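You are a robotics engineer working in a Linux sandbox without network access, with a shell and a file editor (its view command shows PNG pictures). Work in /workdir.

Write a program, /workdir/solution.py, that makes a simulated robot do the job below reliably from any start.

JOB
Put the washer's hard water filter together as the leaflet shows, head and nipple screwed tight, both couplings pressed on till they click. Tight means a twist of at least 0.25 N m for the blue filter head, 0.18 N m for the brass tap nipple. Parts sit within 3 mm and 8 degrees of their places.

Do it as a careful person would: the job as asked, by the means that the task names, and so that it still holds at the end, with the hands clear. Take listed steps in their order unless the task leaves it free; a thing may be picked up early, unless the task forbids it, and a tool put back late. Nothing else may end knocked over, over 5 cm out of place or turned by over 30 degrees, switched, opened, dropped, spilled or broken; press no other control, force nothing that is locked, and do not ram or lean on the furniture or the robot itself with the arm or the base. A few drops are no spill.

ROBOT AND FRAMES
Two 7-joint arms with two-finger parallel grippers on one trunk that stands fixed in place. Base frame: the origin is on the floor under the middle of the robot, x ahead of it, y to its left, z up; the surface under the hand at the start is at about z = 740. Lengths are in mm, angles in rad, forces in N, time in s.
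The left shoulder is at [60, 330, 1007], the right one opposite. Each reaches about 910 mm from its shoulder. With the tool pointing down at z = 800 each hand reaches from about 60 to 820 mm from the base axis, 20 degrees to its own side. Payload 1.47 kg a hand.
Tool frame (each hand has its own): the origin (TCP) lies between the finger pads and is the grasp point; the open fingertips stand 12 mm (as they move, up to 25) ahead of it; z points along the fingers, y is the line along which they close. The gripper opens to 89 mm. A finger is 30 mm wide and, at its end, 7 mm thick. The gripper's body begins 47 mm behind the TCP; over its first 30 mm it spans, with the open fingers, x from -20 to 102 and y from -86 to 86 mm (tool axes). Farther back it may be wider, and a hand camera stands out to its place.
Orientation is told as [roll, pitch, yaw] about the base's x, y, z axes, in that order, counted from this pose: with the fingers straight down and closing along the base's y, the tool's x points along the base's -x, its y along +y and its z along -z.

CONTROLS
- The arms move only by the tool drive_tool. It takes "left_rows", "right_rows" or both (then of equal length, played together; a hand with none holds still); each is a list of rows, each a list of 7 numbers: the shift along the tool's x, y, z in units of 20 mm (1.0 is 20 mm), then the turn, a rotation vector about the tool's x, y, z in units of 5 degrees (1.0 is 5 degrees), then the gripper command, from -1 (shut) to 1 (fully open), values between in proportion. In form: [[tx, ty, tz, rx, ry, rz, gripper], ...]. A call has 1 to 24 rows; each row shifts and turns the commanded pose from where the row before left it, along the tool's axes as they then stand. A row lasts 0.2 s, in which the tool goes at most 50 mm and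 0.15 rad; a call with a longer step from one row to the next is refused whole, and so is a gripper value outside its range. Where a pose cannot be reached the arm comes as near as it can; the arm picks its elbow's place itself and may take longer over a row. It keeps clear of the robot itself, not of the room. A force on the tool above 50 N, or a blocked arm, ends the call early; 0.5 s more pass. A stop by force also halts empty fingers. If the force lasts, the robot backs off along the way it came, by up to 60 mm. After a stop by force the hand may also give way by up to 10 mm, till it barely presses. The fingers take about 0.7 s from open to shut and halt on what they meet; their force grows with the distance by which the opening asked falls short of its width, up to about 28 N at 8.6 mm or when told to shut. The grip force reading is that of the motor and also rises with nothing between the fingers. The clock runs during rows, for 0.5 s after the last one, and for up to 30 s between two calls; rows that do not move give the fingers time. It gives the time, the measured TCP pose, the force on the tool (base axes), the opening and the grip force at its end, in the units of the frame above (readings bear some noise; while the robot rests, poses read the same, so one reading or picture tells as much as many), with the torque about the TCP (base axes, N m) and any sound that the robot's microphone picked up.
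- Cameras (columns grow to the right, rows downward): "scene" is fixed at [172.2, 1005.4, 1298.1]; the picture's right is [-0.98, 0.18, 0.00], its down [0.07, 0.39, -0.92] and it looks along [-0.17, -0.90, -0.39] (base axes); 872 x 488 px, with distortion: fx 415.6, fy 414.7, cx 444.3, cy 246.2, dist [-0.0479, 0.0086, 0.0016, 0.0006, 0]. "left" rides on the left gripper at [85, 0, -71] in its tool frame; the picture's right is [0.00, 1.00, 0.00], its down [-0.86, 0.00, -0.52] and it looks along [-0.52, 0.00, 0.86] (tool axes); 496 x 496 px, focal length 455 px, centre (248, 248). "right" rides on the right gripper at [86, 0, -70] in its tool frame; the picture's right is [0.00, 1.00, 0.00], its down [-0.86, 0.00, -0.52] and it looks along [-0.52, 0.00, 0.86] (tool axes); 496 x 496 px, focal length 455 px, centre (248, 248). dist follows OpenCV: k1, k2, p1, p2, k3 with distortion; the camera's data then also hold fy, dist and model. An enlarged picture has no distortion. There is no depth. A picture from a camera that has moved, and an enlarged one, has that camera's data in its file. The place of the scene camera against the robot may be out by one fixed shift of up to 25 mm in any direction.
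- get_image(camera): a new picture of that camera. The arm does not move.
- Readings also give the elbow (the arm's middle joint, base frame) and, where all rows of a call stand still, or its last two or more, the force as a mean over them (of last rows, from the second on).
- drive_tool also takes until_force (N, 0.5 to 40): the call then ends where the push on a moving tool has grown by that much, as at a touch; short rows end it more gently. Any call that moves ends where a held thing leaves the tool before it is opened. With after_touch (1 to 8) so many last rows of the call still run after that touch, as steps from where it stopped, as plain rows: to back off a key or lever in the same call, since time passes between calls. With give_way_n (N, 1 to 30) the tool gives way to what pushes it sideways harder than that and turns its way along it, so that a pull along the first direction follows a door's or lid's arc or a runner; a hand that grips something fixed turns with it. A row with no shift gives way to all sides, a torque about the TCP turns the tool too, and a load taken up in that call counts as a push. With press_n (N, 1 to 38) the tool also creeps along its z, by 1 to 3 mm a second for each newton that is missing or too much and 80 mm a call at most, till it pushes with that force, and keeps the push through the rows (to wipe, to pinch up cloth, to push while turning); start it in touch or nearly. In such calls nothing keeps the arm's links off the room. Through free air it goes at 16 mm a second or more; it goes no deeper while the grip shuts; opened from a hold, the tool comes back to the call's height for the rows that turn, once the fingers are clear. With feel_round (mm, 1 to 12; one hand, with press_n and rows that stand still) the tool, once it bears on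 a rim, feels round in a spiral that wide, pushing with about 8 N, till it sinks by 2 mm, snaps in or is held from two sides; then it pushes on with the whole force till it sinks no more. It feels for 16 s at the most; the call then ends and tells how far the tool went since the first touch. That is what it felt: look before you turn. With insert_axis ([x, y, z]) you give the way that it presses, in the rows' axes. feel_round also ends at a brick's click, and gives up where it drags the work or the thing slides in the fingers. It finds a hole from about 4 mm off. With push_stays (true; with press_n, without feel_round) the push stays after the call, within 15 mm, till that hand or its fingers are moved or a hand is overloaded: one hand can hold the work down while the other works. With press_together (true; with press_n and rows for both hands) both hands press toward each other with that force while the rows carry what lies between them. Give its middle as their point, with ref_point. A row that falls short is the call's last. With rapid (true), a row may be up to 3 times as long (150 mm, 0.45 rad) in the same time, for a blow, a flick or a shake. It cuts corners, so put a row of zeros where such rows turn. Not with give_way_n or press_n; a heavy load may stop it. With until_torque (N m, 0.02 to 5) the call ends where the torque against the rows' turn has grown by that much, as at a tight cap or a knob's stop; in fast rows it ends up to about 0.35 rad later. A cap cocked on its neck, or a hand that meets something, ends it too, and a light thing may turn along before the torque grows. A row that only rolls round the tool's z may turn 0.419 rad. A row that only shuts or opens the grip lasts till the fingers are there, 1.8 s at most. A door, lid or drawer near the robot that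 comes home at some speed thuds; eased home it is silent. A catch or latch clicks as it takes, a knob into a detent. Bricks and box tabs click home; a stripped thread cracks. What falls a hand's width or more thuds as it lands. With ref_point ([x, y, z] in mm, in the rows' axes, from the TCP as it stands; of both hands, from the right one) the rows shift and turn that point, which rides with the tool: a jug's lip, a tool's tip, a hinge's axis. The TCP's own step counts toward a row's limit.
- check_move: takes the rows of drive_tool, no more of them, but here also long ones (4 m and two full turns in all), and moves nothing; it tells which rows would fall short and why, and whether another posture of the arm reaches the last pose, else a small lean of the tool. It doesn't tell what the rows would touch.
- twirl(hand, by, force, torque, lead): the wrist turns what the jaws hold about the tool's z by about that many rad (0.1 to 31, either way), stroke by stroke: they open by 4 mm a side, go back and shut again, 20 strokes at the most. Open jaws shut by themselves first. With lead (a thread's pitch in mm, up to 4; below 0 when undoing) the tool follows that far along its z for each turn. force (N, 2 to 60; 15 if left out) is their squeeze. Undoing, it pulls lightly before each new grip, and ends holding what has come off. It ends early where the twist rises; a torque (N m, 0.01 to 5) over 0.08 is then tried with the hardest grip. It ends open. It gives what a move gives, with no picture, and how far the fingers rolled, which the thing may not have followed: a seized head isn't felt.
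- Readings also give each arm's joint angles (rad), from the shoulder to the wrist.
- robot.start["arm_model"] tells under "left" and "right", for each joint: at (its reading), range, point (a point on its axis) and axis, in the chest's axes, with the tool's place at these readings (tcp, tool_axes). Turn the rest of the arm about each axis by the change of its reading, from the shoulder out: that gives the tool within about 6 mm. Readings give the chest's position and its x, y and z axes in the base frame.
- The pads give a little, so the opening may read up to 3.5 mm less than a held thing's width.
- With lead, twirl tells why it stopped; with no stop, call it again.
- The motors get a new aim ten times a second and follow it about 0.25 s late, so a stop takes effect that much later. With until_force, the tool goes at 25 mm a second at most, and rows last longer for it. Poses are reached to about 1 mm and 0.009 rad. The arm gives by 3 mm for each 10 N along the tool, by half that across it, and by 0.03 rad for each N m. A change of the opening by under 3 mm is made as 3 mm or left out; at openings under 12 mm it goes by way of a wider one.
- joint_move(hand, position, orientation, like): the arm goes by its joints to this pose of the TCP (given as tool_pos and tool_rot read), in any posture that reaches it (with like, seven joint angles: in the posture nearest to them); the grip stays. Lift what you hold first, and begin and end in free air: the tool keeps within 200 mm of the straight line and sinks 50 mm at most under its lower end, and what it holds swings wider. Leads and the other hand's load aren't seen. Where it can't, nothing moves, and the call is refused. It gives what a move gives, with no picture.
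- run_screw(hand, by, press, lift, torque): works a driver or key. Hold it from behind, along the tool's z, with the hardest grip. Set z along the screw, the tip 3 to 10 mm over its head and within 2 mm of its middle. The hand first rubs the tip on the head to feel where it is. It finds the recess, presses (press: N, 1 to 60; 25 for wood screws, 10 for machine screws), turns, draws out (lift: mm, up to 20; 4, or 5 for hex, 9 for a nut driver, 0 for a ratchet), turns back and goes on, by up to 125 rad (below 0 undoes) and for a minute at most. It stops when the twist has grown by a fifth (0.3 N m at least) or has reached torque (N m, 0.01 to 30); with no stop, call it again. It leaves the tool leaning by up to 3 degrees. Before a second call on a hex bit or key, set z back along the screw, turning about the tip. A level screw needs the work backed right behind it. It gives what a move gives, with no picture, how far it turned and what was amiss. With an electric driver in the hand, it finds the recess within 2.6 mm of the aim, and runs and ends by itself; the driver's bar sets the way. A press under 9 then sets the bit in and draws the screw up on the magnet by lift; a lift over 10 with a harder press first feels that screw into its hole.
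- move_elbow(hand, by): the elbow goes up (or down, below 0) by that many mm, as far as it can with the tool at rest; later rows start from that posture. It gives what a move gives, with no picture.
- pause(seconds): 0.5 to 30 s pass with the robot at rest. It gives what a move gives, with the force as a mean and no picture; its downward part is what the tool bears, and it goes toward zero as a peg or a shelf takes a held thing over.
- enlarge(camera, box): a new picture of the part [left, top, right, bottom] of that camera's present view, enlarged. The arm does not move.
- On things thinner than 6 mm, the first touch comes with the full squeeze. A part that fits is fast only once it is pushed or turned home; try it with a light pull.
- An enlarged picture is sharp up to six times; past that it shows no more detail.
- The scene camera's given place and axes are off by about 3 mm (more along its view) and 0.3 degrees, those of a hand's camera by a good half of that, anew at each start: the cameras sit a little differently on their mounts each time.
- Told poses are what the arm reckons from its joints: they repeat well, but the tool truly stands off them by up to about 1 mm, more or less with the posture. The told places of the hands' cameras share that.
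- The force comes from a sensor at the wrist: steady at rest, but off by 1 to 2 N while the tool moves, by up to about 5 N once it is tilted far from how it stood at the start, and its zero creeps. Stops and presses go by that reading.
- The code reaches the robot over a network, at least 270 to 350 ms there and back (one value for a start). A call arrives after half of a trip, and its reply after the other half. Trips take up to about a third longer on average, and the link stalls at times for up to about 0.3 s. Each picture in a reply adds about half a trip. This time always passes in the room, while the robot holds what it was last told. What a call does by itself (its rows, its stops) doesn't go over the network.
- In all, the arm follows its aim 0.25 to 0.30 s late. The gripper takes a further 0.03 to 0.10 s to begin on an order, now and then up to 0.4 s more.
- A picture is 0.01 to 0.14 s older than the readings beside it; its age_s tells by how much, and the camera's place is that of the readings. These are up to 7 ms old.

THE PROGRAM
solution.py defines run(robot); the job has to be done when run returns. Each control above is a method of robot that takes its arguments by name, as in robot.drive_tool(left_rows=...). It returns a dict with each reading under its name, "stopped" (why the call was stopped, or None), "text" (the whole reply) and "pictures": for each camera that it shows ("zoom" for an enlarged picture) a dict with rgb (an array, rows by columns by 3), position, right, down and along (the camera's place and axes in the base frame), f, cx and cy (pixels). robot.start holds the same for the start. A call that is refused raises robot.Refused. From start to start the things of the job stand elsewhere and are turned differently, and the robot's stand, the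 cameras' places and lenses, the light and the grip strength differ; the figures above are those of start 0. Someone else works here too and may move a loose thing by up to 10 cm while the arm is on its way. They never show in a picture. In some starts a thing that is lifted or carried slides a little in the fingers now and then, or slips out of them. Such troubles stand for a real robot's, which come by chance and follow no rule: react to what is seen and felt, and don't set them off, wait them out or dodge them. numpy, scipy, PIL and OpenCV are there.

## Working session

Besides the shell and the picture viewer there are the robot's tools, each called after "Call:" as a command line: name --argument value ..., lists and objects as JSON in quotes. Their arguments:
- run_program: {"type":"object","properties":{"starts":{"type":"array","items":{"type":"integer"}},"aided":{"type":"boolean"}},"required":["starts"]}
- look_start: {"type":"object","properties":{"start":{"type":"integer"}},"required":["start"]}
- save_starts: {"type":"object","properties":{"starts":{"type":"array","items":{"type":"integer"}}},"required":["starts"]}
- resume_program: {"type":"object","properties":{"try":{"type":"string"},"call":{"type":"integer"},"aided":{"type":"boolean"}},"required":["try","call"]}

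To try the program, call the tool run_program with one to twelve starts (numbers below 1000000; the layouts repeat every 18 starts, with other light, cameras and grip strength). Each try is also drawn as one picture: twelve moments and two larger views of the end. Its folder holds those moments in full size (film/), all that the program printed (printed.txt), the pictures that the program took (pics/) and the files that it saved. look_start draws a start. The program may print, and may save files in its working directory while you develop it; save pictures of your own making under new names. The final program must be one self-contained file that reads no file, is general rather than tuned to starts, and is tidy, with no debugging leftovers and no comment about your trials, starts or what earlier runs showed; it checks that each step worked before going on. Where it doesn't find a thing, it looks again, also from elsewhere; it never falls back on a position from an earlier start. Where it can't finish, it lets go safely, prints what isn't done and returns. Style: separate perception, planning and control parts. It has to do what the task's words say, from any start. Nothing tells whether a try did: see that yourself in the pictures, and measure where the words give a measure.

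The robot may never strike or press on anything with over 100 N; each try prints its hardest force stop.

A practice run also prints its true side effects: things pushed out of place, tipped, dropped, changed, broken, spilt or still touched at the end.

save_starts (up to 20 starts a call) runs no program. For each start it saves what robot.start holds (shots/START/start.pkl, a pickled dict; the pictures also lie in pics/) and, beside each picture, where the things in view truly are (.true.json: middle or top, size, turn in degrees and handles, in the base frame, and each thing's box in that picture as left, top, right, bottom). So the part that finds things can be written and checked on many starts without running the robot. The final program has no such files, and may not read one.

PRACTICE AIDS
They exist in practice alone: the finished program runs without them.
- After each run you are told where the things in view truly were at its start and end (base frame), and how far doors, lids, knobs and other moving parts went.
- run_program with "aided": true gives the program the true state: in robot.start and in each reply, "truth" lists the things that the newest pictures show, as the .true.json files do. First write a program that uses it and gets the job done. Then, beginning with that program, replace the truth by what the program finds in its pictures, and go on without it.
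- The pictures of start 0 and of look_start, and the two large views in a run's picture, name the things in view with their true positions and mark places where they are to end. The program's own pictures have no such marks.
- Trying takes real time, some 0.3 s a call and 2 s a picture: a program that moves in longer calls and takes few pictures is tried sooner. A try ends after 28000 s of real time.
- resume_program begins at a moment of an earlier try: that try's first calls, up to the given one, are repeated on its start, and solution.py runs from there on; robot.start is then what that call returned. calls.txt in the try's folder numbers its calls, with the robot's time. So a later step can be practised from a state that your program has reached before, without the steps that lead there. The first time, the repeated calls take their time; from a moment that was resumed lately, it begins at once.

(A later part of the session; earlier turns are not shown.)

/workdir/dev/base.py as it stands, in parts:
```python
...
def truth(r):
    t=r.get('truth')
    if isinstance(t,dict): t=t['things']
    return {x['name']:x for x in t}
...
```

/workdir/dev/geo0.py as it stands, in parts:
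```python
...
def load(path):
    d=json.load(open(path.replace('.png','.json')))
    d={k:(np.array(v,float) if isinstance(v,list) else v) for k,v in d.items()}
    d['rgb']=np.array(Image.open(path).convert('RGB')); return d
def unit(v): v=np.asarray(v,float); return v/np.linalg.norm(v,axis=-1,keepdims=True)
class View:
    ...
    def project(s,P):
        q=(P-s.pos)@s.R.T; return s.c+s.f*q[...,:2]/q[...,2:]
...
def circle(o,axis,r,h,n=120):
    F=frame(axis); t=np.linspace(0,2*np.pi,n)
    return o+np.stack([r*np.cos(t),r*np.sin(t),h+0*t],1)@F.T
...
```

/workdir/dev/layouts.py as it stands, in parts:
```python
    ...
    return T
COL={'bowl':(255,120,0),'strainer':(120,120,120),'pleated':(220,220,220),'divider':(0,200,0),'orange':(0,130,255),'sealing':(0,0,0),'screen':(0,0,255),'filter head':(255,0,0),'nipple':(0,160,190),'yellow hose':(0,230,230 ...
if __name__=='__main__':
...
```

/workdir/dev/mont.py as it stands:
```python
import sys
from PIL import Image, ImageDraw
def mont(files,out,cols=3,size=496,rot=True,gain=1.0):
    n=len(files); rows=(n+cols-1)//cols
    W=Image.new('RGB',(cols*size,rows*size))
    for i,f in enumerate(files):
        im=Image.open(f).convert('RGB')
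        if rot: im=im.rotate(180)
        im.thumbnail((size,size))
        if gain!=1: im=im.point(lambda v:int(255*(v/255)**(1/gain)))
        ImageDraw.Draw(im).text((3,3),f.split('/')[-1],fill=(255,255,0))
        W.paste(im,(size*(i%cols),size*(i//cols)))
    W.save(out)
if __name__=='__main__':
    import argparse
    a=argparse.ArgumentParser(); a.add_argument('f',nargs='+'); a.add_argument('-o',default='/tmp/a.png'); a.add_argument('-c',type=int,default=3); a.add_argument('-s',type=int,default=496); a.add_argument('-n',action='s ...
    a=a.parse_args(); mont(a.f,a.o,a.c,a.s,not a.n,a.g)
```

```bash
cd /workdir; ls runs; ls runs/016*/ runs/016*/pics; cat runs/016*/printed.txt
```

```text
002_start3
003_start3
004_start3
005_start3
006_start3
007_start3
008_start3
009_start3
010_start3
011_start3
012_start3
013_start3
014_start3
015_start3
016_start18
016_start19
016_start20
016_start22
016_start23
016_start24
016_start25
016_start26
016_start27
016_start28
016_start29
016_start30
runs/016_start18/:
calls.txt
film
film.png
pics
printed.txt
solution.py
truth.json

runs/016_start18/pics:
000_left.json
000_left.png
000_right.json
000_right.png
000_scene.json
000_scene.png
002_left.json
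002_left.png
006_right.json
006_right.png
008_right.json
008_right.png
010_right.json
010_right.png

runs/016_start19/:
calls.txt
film
film.png
pics
printed.txt
solution.py
truth.json

runs/016_start19/pics:
000_left.json
000_left.png
000_right.json
000_right.png
000_scene.json
000_scene.png
002_left.json
002_left.png
006_right.json
006_right.png
008_right.json
008_right.png
011_right.json
011_right.png

runs/016_start20/:
calls.txt
film
film.png
pics
printed.txt
solution.py
truth.json

runs/016_start20/pics:
000_left.json
000_left.png
000_right.json
000_right.png
000_scene.json
000_scene.png
002_left.json
002_left.png
006_right.json
006_right.png
008_right.json
008_right.png
011_right.json
011_right.png

runs/016_start22/:
calls.txt
film
film.png
pics
printed.txt
solution.py
truth.json

runs/016_start22/pics:
000_left.json
000_left.png
000_right.json
000_right.png
000_scene.json
000_scene.png
002_left.json
002_left.png
006_right.json
006_right.png
008_right.json
008_right.png
011_right.json
011_right.png

runs/016_start23/:
calls.txt
film
film.png
pics
printed.txt
solution.py
truth.json

runs/016_start23/pics:
000_left.json
000_left.png
000_right.json
000_right.png
000_scene.json
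000_scene.png
003_left.json
003_left.png
006_right.json
006_right.png
009_right.json
009_right.png
011_right.json
011_right.png

runs/016_start24/:
calls.txt
film
film.png
pics
printed.txt
solution.py
truth.json

runs/016_start24/pics:
000_left.json
000_left.png
000_right.json
000_right.png
000_scene.json
000_scene.png
002_left.json
002_left.png
006_right.json
006_right.png
008_right.json
008_right.png
011_right.json
011_right.png

runs/016_start25/:
calls.txt
film
film.png
pics
printed.txt
solution.py
truth.json

runs/016_start25/pics:
000_left.json
000_left.png
000_right.json
000_right.png
000_scene.json
000_scene.png
002_left.json
002_left.png
006_right.json
006_right.png
008_right.json
008_right.png
010_right.json
010_right.png

runs/016_start26/:
calls.txt
film
film.png
pics
printed.txt
solution.py
truth.json

runs/016_start26/pics:
000_left.json
000_left.png
000_right.json
000_right.png
000_scene.json
000_scene.png
002_left.json
002_left.png
006_right.json
006_right.png
008_right.json
008_right.png
010_right.json
010_right.png

runs/016_start27/:
calls.txt
film
film.png
pics
printed.txt
solution.py
truth.json

runs/016_start27/pics:
000_left.json
000_left.png
000_right.json
000_right.png
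000_scene.json
000_scene.png
002_left.json
002_left.png
006_right.json
006_right.png
008_right.json
008_right.png
011_right.json
011_right.png

runs/016_start28/:
calls.txt
film
film.png
pics
printed.txt
solution.py
truth.json

runs/016_start28/pics:
000_left.json
000_left.png
000_right.json
000_right.png
000_scene.json
000_scene.png
002_left.json
002_left.png
006_right.json
006_right.png
008_right.json
008_right.png
010_right.json
010_right.png

runs/016_start29/:
calls.txt
film
film.png
pics
printed.txt
solution.py
truth.json

runs/016_start29/pics:
000_left.json
000_left.png
000_right.json
000_right.png
000_scene.json
000_scene.png
002_left.json
002_left.png
006_right.json
006_right.png
008_right.json
008_right.png
011_right.json
011_right.png

runs/016_start30/:
calls.txt
film
film.png
pics
printed.txt
solution.py
truth.json

runs/016_start30/pics:
000_left.json
000_left.png
000_right.json
000_right.png
000_scene.json
000_scene.png
002_left.json
002_left.png
006_right.json
006_right.png
008_right.json
008_right.png
010_right.json
010_right.png
jm left e 0.0 dq [-0.01 -0.    0.01  0.    0.   -0.   -0.  ] dp [-0.28  0.06  0.06] dt 2.3 None
jm left e 0.0 dq [-0. -0.  0.  0.  0. -0. -0.] dp [ 0.  -0.8 -0.5] dt 2.5 None
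jm right e 0.0 dq [-0. -0.  0.  0. -0. -0.  0.] dp [0.42 0.04 0.16] dt 6.5 None
jm right e 0.0 dq [ 0.05 -0.   -0.03  0.   -0.01 -0.    0.02] dp [-0.24 -0.42 -0.24] dt 2.4 None
jm right e 0.0 dq [-0.03  0.    0.03 -0.    0.    0.    0.  ] dp [ 0.02  0.55 -0.41] dt 2.1 None
jm left e 0.0 dq [ 0.01 -0.   -0.01  0.   -0.   -0.    0.  ] dp [-0.08  0.26 -0.44] dt 1.6 None
jm left e 0.0 dq [ 0. -0. -0.  0. -0.  0.  0.] dp [-0.3 -0.1  0.1] dt 2.8 None
jm right e 0.0 dq [ 0.01 -0.   -0.    0.   -0.   -0.    0.  ] dp [-0.28  0.34  0.46] dt 1.7 None
jm right e 0.0 dq [ 0.05 -0.   -0.03  0.   -0.01 -0.    0.02] dp [-0.34 -0.52  0.56] dt 2.8 None
jm right e 0.0 dq [-0.03  0.01  0.03 -0.01  0.    0.01 -0.  ] dp [ 0.32  0.35 -0.31] dt 2.4 None
jm left e 0.0 dq [-0.03 -0.    0.03  0.01  0.   -0.01 -0.  ] dp [-0.58 -0.54 -0.34] dt 1.7 None
jm left e 0.0 dq [-0. -0. -0.  0.  0. -0. -0.] dp [0.4 0.6 0.2] dt 2.5 None
jm right e 0.0 dq [-0.06  0.    0.05 -0.    0.01  0.   -0.01] dp [ 0.32  0.34 -0.04] dt 7.0 None
jm right e 0.0 dq [ 0.05 -0.   -0.03 -0.   -0.01 -0.    0.02] dp [ 0.06 -0.22  0.56] dt 2.6 None
jm right e 0.0 dq [-0.03  0.    0.02  0.    0.    0.   -0.  ] dp [-0.08 -1.25 -0.41] dt 3.0 None
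jm left e 0.0 dq [ 0.07 -0.   -0.06  0.   -0.01 -0.01  0.01] dp [-0.08  0.26  0.06] dt 1.4 None
jm left e 0.0 dq [ 0.  0. -0. -0. -0.  0.  0.] dp [-0.1  0.1  0.1] dt 2.7 None
jm right e 0.0 dq [-0.06 -0.    0.05  0.    0.01 -0.   -0.01] dp [ 0.22  0.54 -0.04] dt 6.6 None
jm right e 0.0 dq [ 0.05  0.   -0.03 -0.   -0.01 -0.    0.02] dp [0.96 0.58 0.06] dt 3.1 None
jm right e 0.0 dq [-0.03  0.01  0.03 -0.01  0.    0.01  0.  ] dp [1.32 1.15 0.09] dt 2.0 None
jm left e 0.0 dq [-0.05 -0.    0.04  0.    0.01 -0.   -0.01] dp [0.32 0.26 0.36] dt 6.7 None
jm left e 0.0 dq [-0.  0. -0. -0.  0.  0. -0.] dp [0.1 0.4 0.1] dt 2.6 None
jm right e 0.0 dq [-0.    0.    0.01 -0.   -0.    0.    0.  ] dp [-0.68  0.14  0.36] dt 1.6 None
jm right e 0.0 dq [ 0.05 -0.   -0.03  0.   -0.01 -0.    0.02] dp [ 0.26  0.58 -0.34] dt 3.2 None
jm right e 0.0 dq [-0.03  0.    0.03  0.    0.   -0.   -0.  ] dp [ 1.02  1.05 -0.51] dt 2.2 None
jm left e 0.0 dq [-0.01 -0.01  0.01  0.   -0.   -0.    0.  ] dp [-0.28 -0.14  0.46] dt 1.5 None
jm left e 0.0 dq [-0.  0.  0. -0. -0.  0.  0.] dp [-0.4  0.1  0.3] dt 2.4 None
jm right e 0.0 dq [-0. -0.  0.  0. -0. -0. -0.] dp [ 0.12 -0.36 -0.14] dt 6.7 None
jm right e 0.0 dq [ 0.05  0.   -0.03 -0.   -0.01 -0.    0.02] dp [1.16 0.38 0.26] dt 3.0 None
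jm right e 0.0 dq [-0.01 -0.    0.01  0.    0.   -0.   -0.  ] dp [-0.68 -0.85 -0.11] dt 2.7 None
jm left e 0.0 dq [-0.01 -0.    0.    0.    0.   -0.   -0.  ] dp [ 0.22  0.86 -0.24] dt 1.5 None
jm left e 0.0 dq [-0. -0.  0.  0. -0.  0. -0.] dp [-0.1  0.3 -0.2] dt 2.4 None
jm right e 0.0 dq [-0.02  0.    0.02 -0.    0.    0.   -0.  ] dp [-0.38  0.44  0.26] dt 1.7 None
jm right e 0.0 dq [ 0.04 -0.   -0.03 -0.   -0.01 -0.    0.01] dp [-0.04 -0.72  0.46] dt 2.4 None
jm right e 0.0 dq [-0.03  0.    0.03 -0.    0.    0.    0.  ] dp [0.12 0.55 0.09] dt 2.1 None
jm left e 0.0 dq [-0.01 -0.01  0.    0.01  0.   -0.01 -0.  ] dp [0.32 0.26 0.06] dt 1.5 None
jm left e 0.0 dq [-0. -0. -0.  0.  0. -0. -0.] dp [-0.7  0.2 -0.3] dt 2.8 None
jm right e 0.0 dq [-0.05  0.    0.04 -0.    0.01  0.   -0.01] dp [0.22 0.74 0.16] dt 6.8 None
jm right e 0.0 dq [ 0.05 -0.   -0.03  0.   -0.01 -0.    0.02] dp [-0.14 -0.22  0.06] dt 2.6 None
jm right e 0.0 dq [-0.02  0.01  0.02 -0.01 -0.    0.01  0.  ] dp [0.22 0.35 0.29] dt 2.0 None
jm left e 0.0 dq [ 0.01 -0.   -0.01  0.   -0.   -0.    0.  ] dp [-0.48 -0.34 -0.24] dt 1.5 None
jm left e 0.0 dq [ 0. -0. -0.  0. -0. -0.  0.] dp [-0.1  0.  -0.4] dt 2.7 None
jm right e 0.0 dq [-0. -0.  0.  0. -0. -0.  0.] dp [-0.38  0.04 -0.34] dt 1.7 None
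jm right e 0.0 dq [ 0.04 -0.   -0.03 -0.   -0.01  0.    0.01] dp [-0.44 -0.42  0.16] dt 2.6 None
jm right e 0.0 dq [-0.04 -0.    0.03  0.   -0.   -0.   -0.  ] dp [-0.68 -0.55 -0.21] dt 2.9 None
jm left e 0.0 dq [ 0. -0. -0.  0. -0. -0.  0.] dp [-0.38 -0.04 -0.34] dt 1.5 None
jm left e 0.0 dq [-0. -0. -0.  0. -0.  0.  0.] dp [-0.5  0.4  0.3] dt 2.8 None
jm right e 0.0 dq [ 0. -0. -0.  0.  0. -0. -0.] dp [-0.08  0.04  0.46] dt 1.7 None
jm right e 0.0 dq [ 0.05 -0.   -0.03 -0.   -0.01 -0.    0.01] dp [-0.44 -0.12  0.56] dt 2.7 None
jm right e 0.0 dq [-0.01  0.01  0.01 -0.   -0.    0.    0.  ] dp [-0.18  0.55 -0.41] dt 2.1 None
jm left e 0.0 dq [-0.06 -0.    0.05  0.    0.01  0.   -0.01] dp [-0.18  0.36 -0.34] dt 1.9 None
jm left e 0.0 dq [-0.  0.  0.  0. -0.  0. -0.] dp [0.  0.5 0. ] dt 2.7 None
jm right e 0.0 dq [-0.03  0.    0.02 -0.    0.    0.   -0.  ] dp [0.32 0.04 0.06] dt 6.7 None
jm right e 0.0 dq [ 0.05 -0.   -0.03 -0.   -0.01 -0.    0.02] dp [-0.24 -0.42  0.46] dt 2.4 None
jm right e 0.0 dq [-0.04 -0.    0.03  0.    0.01  0.   -0.  ] dp [-0.78 -1.25  0.09] dt 3.1 None
jm left e 0.0 dq [-0.06 -0.01  0.05  0.01  0.01 -0.   -0.01] dp [-0.48  0.26  0.26] dt 1.7 None
jm left e 0.0 dq [-0. -0.  0.  0. -0. -0.  0.] dp [ 0.1 -0.1  0. ] dt 2.8 None
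jm right e 0.0 dq [-0.04  0.    0.03 -0.    0.    0.   -0.01] dp [-0.18 -0.16 -0.14] dt 6.6 None
jm right e 0.0 dq [ 0.04 -0.   -0.03 -0.   -0.01 -0.    0.02] dp [-0.04 -0.42 -0.14] dt 2.6 None
jm right e 0.0 dq [-0.02  0.01  0.02 -0.01  0.    0.01 -0.  ] dp [ 1.02  0.85 -0.41] dt 2.3 None
```

```bash
cd /workdir; f=""; for s in 18 23 26 29; do f="$f $(ls runs/016_start$s/pics/*.png | grep -v 000_)"; done; python3 dev/mont.py $f -c 4 -s 400
```

```text
(no output)
```

View /tmp/a.png

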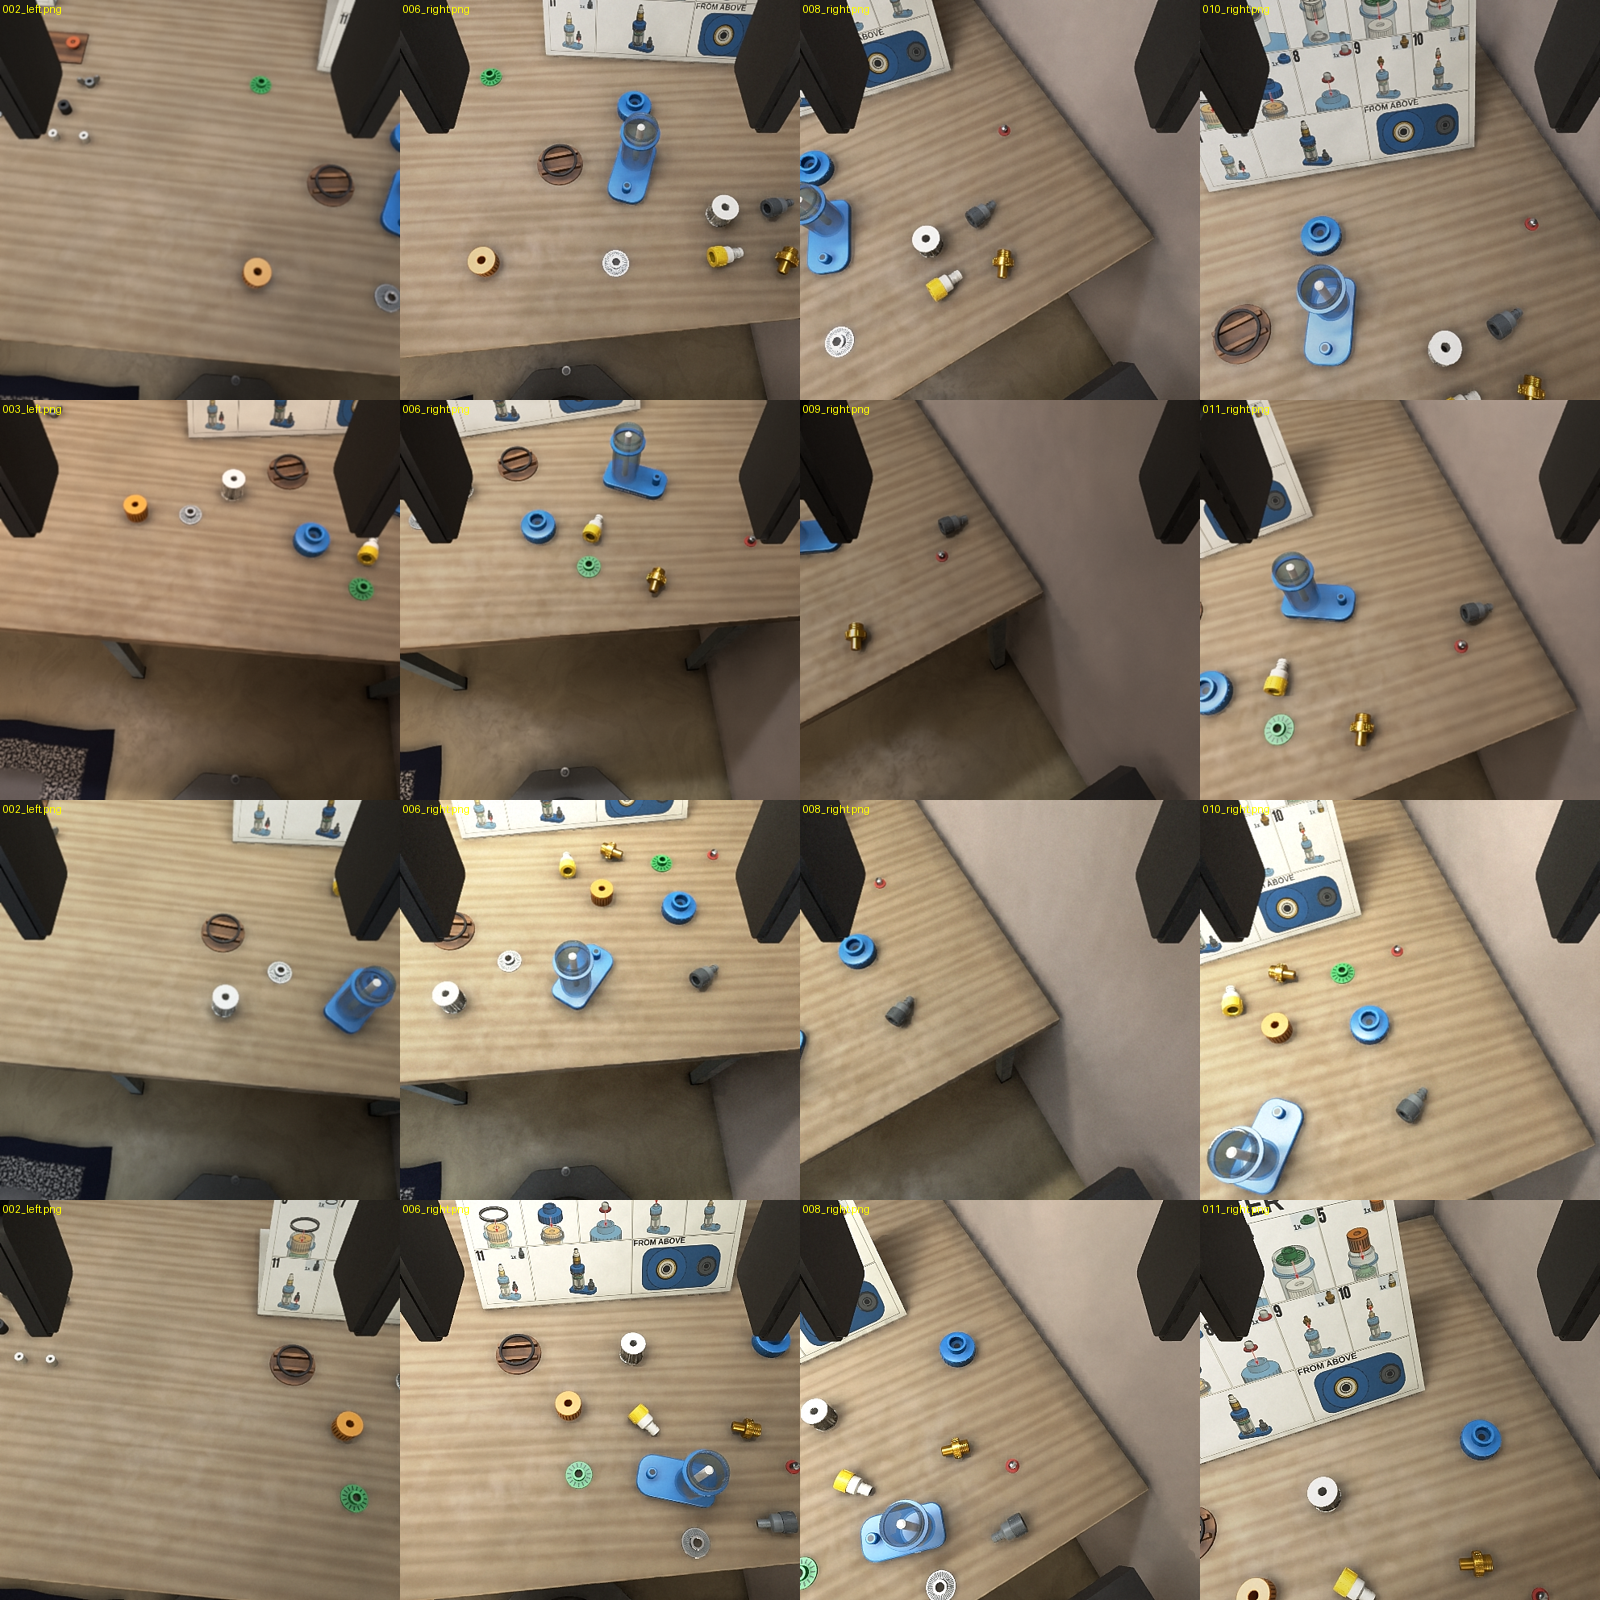

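```bash
cd /workdir; cat > dev/col.py <<'EOF'
import sys; sys.path.insert(0,'dev')
from geo0 import *
import glob, matplotlib
matplotlib.use('Agg'); import matplotlib.pyplot as plt
names={'strainer':(15,6),'pleated':(15,18),'divider':(15,4),'orange':(15,13),'screen':(8,3),'filter head':(22,15),'nipple':(9,14),'yellow hose':(10,12),'grey hose':(10,12),'rest':(30,6)}
S={k:[] for k in list(names)+['wood','wall','bowl']}; meds=[]
for d in sorted(glob.glob('runs/016_*')):
    T={}
    for t in json.load(open(d+'/truth.json')): T.update(t)
    for f in sorted(glob.glob(d+'/pics/*.png'))[3:]:
        v=View(load(f)); g=np.stack(np.meshgrid(np.arange(450,660,6.),np.arange(-420,200,6.),740.),-1).reshape(-1,3)
        def samp(P):
            uv=np.round(v.project(P)).astype(int); ok=(uv>=0).all(1)&(uv<496).all(1)&~((uv[:,1]>320)&(abs(uv[:,0]-248)>155)); return v.rgb[uv[ok,1],uv[ok,0]].astype(float)
        w=samp(g); med=np.median(w,0); meds.append(med); k=np.array([180,150,112])/med
        S['wood'].append(w[::20]*k)
        S['wall'].append(samp(np.stack(np.meshgrid(np.arange(350,660,26.),np.arange(-700,-640,16.),740.),-1).reshape(-1,3))*k)
        for n,t in T.items():
            for q,(r,h) in names.items():
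                if q in n:
                    P=np.random.randn(60,3); P[:,2]=0; P=unit(P)*r*np.sqrt(np.random.rand(60,1))+[t['centre'][0],t['centre'][1],740+h]
                    S[q].append(samp(P)*k)
            if 'bowl' in n:
                a=np.radians(t['yaw']); u=np.array([np.cos(a),np.sin(a),0]); w=np.array([-u[1],u[0],0])
                S['bowl'].append(samp(np.array([t['centre'][0],t['centre'][1],752])+u*np.random.uniform(-45,45,(60,1))+w*np.random.uniform(-24,24,(60,1)))*k)
meds=np.array(meds); print(np.percentile(meds,[0,10,50,90,100],axis=0)); print(np.percentile(np.log(meds/meds[:,1:2]),[0,10,50,90,100],axis=0))
fig,ax=plt.subplots(4,7,figsize=(18,10)); ax=ax.ravel()
for i,(n,s) in enumerate(S.items()):
    s=np.vstack(s); hsv=cv2.cvtColor((s[None]/255).astype(np.float32),cv2.COLOR_RGB2HSV)[0]; h=(hsv[:,0]+60)%360-60; c=np.clip(s/255,0,1)
    ax[2*i].scatter(h,hsv[:,1],c=c,s=3); ax[2*i].set_xlim((-30,90) if n not in('divider','filter head','bowl','strainer','grey hose') else (-60,300)); ax[2*i].set_ylim(0,1); ax[2*i].set_title(n+' h-s'); ax[2*i].set_facecolor('#ddeeff')
    ax[2*i+1].scatter(hsv[:,2]*255/180,hsv[:,1],c=c,s=3); ax[2*i+1].set_xlim(0,2); ax[2*i+1].set_ylim(0,1); ax[2*i+1].set_title('v-s'); ax[2*i+1].set_facecolor('#ddeeff')
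plt.tight_layout(); plt.savefig('/tmp/a.png',dpi=85)
EOF
python3 dev/col.py
```

```text
Traceback (most recent call last):
  File "/workdir/dev/col.py", line 3, in <module>
    import glob, matplotlib
ModuleNotFoundError: No module named 'matplotlib'
```

View /tmp/a.png

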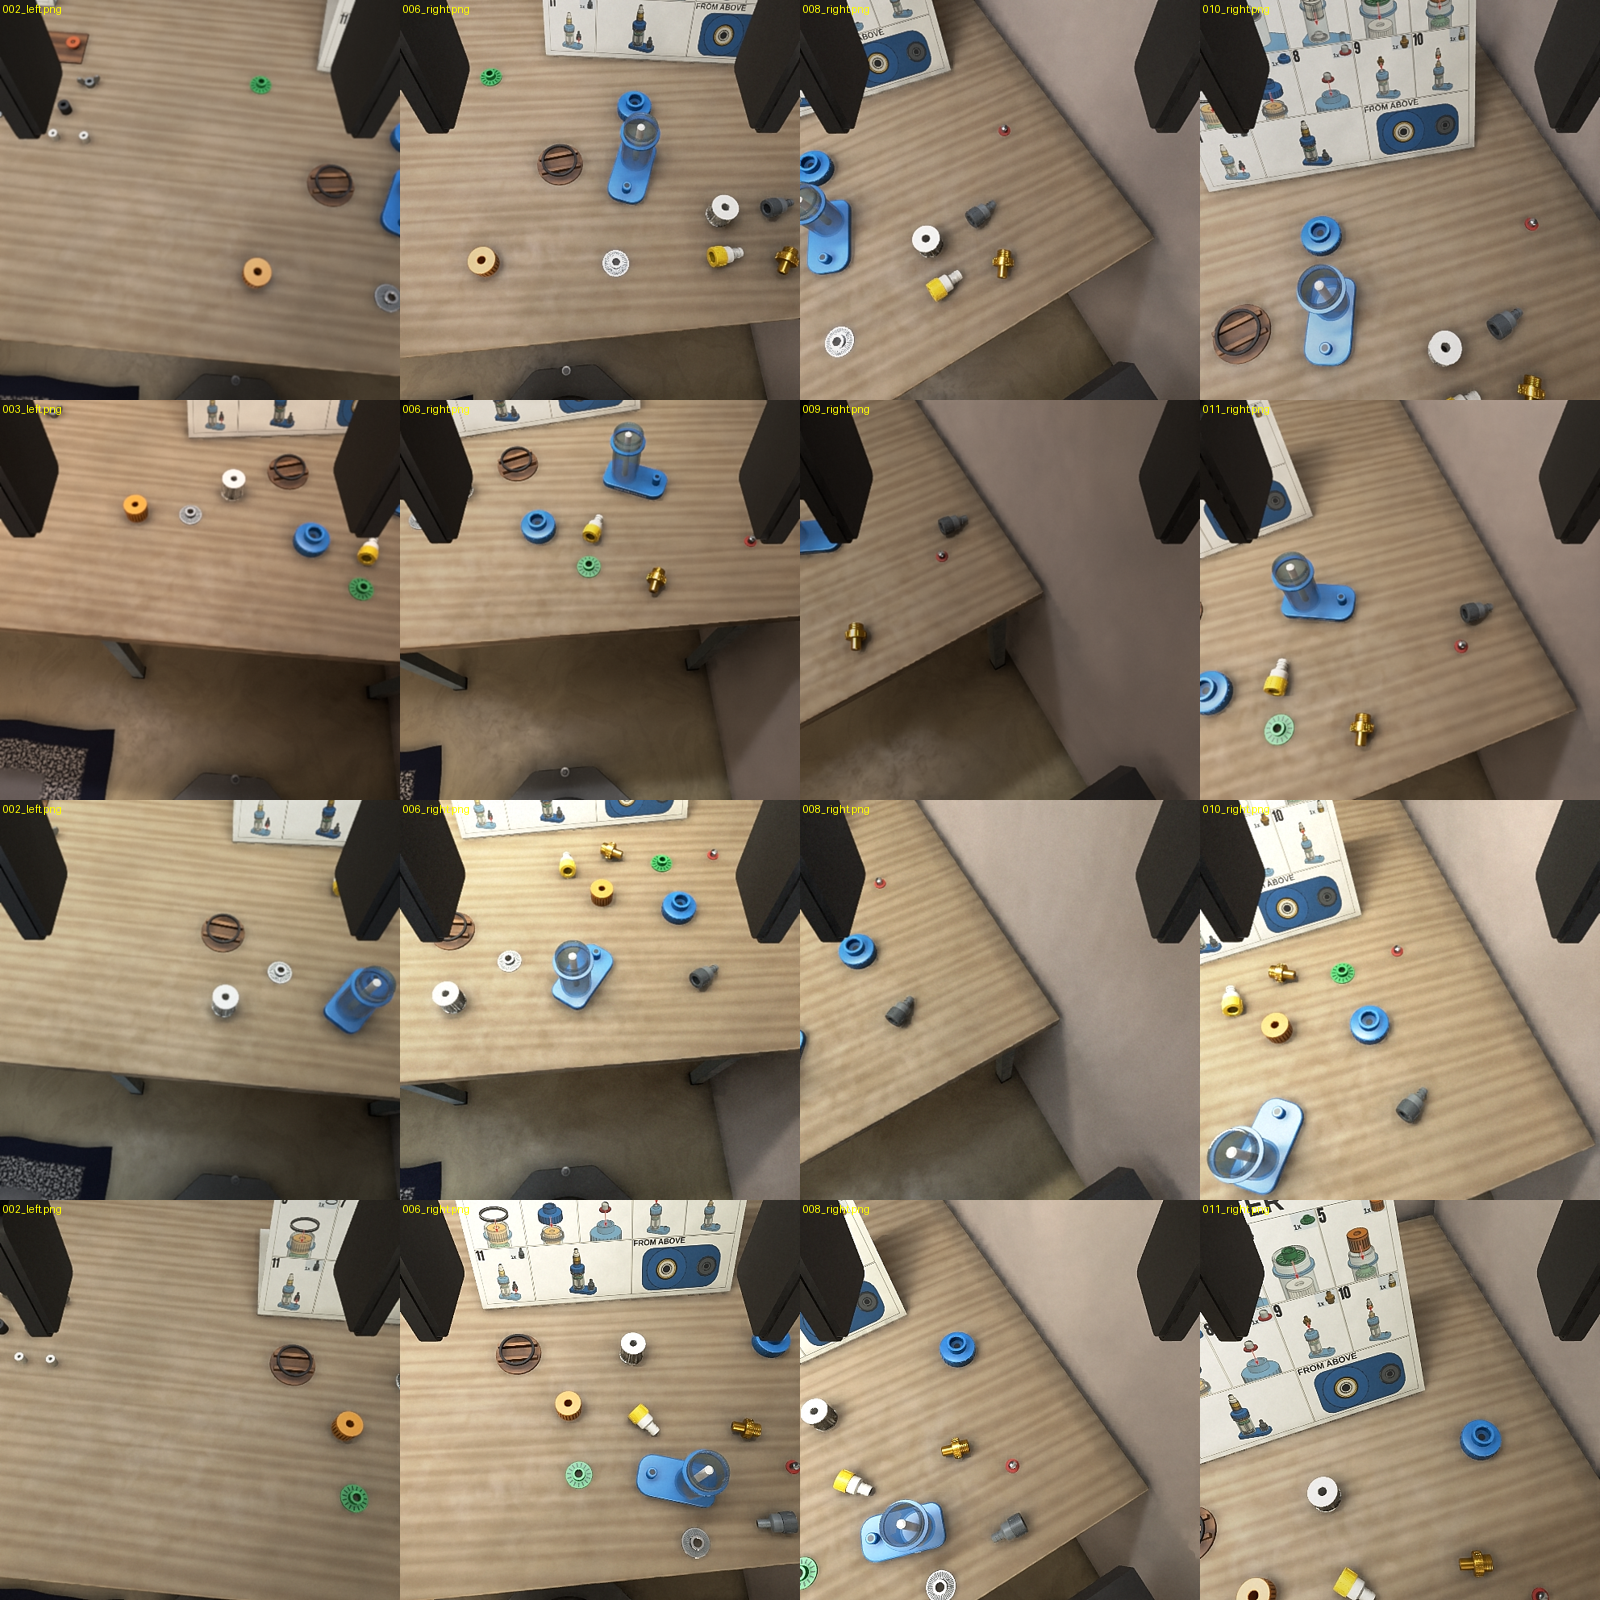

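```bash
cd /workdir; python3 - <<'EOF'
s=open('dev/col.py').read()
s=s.replace("import glob, matplotlib\nmatplotlib.use('Agg'); import matplotlib.pyplot as plt","import glob")
s=s[:s.index('fig,ax')]+'''
def plot(x,y,c,xl,title,ticks):
    im=np.full((220,220,3),(255,235,220),np.uint8); X=lambda v:(v-xl[0])/(xl[1]-xl[0])*219
    for t in ticks: cv2.line(im,(int(X(t)),0),(int(X(t)),219),(200,200,200)); cv2.putText(im,str(t),(int(X(t))-8,216),0,.35,(0,0,0))
    for t in (.2,.4,.6,.8): cv2.line(im,(0,int(205-t*200)),(219,int(205-t*200)),(200,200,200))
    for a,b,k in zip(x,y,c): cv2.circle(im,(int(X(a)),int(205-b*200)),1,[int(v) for v in k[::-1]],-1)
    cv2.putText(im,title,(3,12),0,.45,(0,0,0)); cv2.rectangle(im,(0,0),(219,219),(0,0,0)); return im
W=[]
for n,s in S.items():
    s=np.vstack(s); hsv=cv2.cvtColor((s[None]/255).astype(np.float32),cv2.COLOR_RGB2HSV)[0]; h=(hsv[:,0]+60)%360-60; c=np.clip(s,0,255)
    wide=n in('divider','filter head','bowl','strainer','grey hose')
    W.append(plot(h,hsv[:,1],c,(-60,300) if wide else (-30,90),n+' h-s',range(0,300,60) if wide else range(-20,90,20)))
    W.append(plot(hsv[:,2]*255/180,hsv[:,1],c,(0,2),'v-s',(.5,1,1.5)))
W+=[W[0]*0]*4
cv2.imwrite('/tmp/a.png',np.vstack([np.hstack(W[i*6:i*6+6]) for i in range(5)]))
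'''
open('dev/col.py','w').write(s)
EOF
python3 dev/col.py
```

```text
[[124.  109.   93.5]
 [134.4 119.1  97. ]
 [153.  133.5 111. ]
 [197.9 174.3 136.6]
 [222.  190.  149. ]]
[[ 0.09325749  0.         -0.28584215]
 [ 0.1093897   0.         -0.24271648]
 [ 0.12275023  0.         -0.20295107]
 [ 0.15627834  0.         -0.15592986]
 [ 0.20418035  0.         -0.14378789]]
```

View /tmp/a.png

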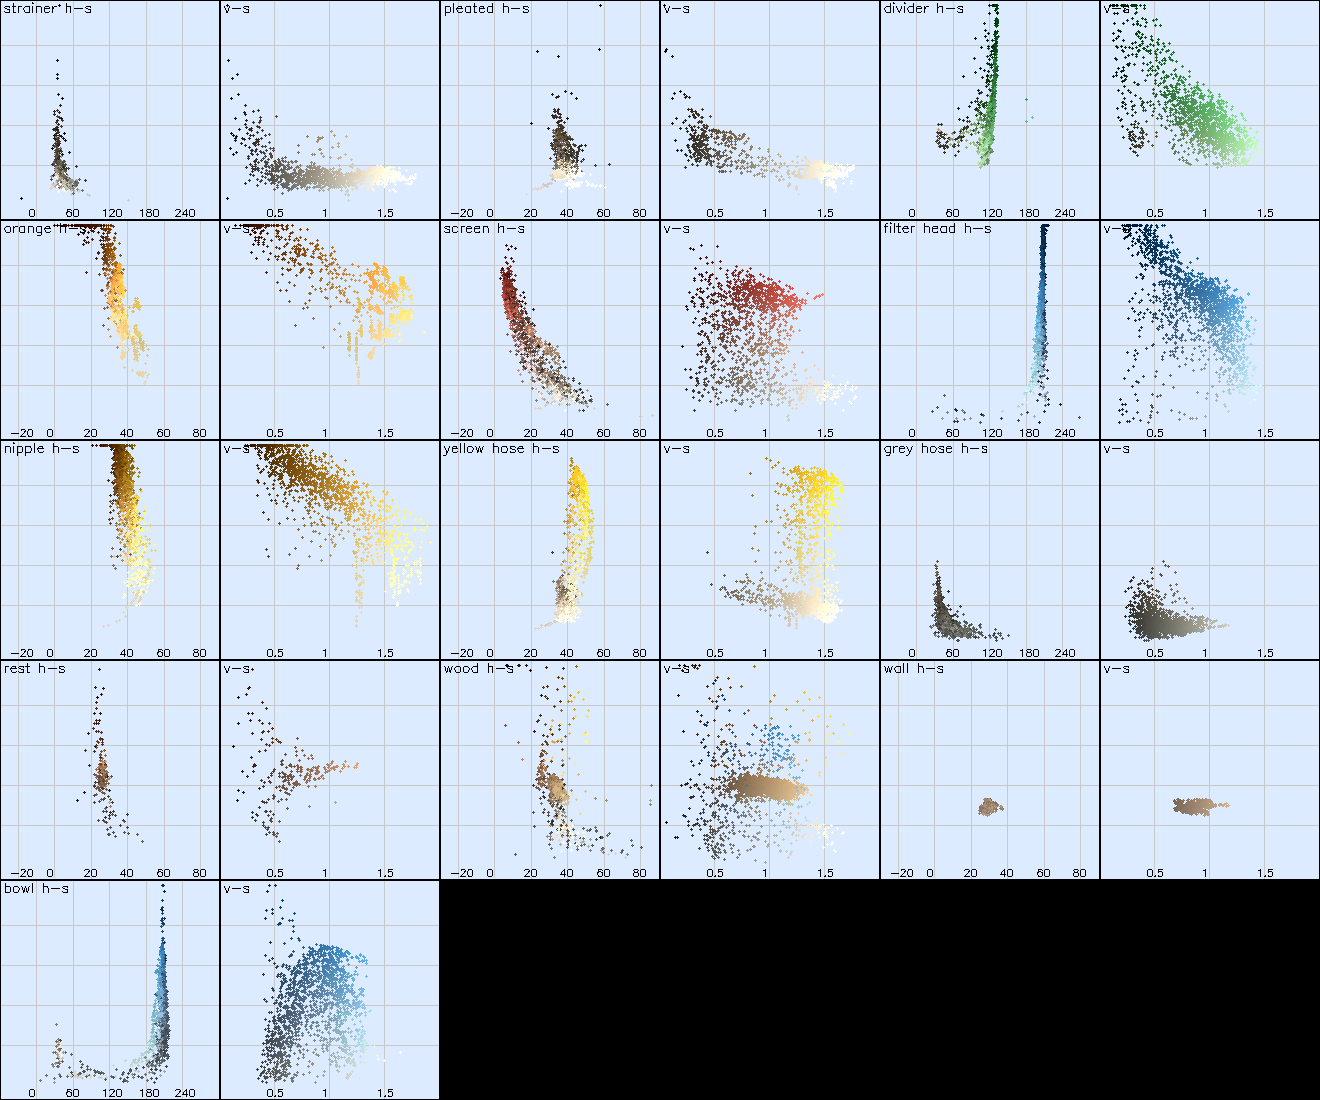

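```bash
cd /workdir; for d in runs/00[2-9]* runs/01[0-2]*; do echo $d $(ls $d/pics | grep -c zoom.png) $(ls $d/pics | grep -c -E '(left|right).png'); done; f=$(ls runs/00[3-4]*/pics/*zoom.png | head -30); python3 dev/mont.py $f -c 6 -s 260 -g 1.2
```

```text
runs/002_start3 5 3
runs/003_start3 20 14
runs/004_start3 15 10
runs/005_start3 0 18
runs/006_start3 0 0
runs/007_start3 0 11
runs/008_start3 0 10
runs/009_start3 0 9
runs/010_start3 0 8
runs/011_start3 0 6
runs/012_start3 4 6ls: cannot access 'runs/006_start3/pics': No such file or directory
ls: cannot access 'runs/006_start3/pics': No such file or directory
```

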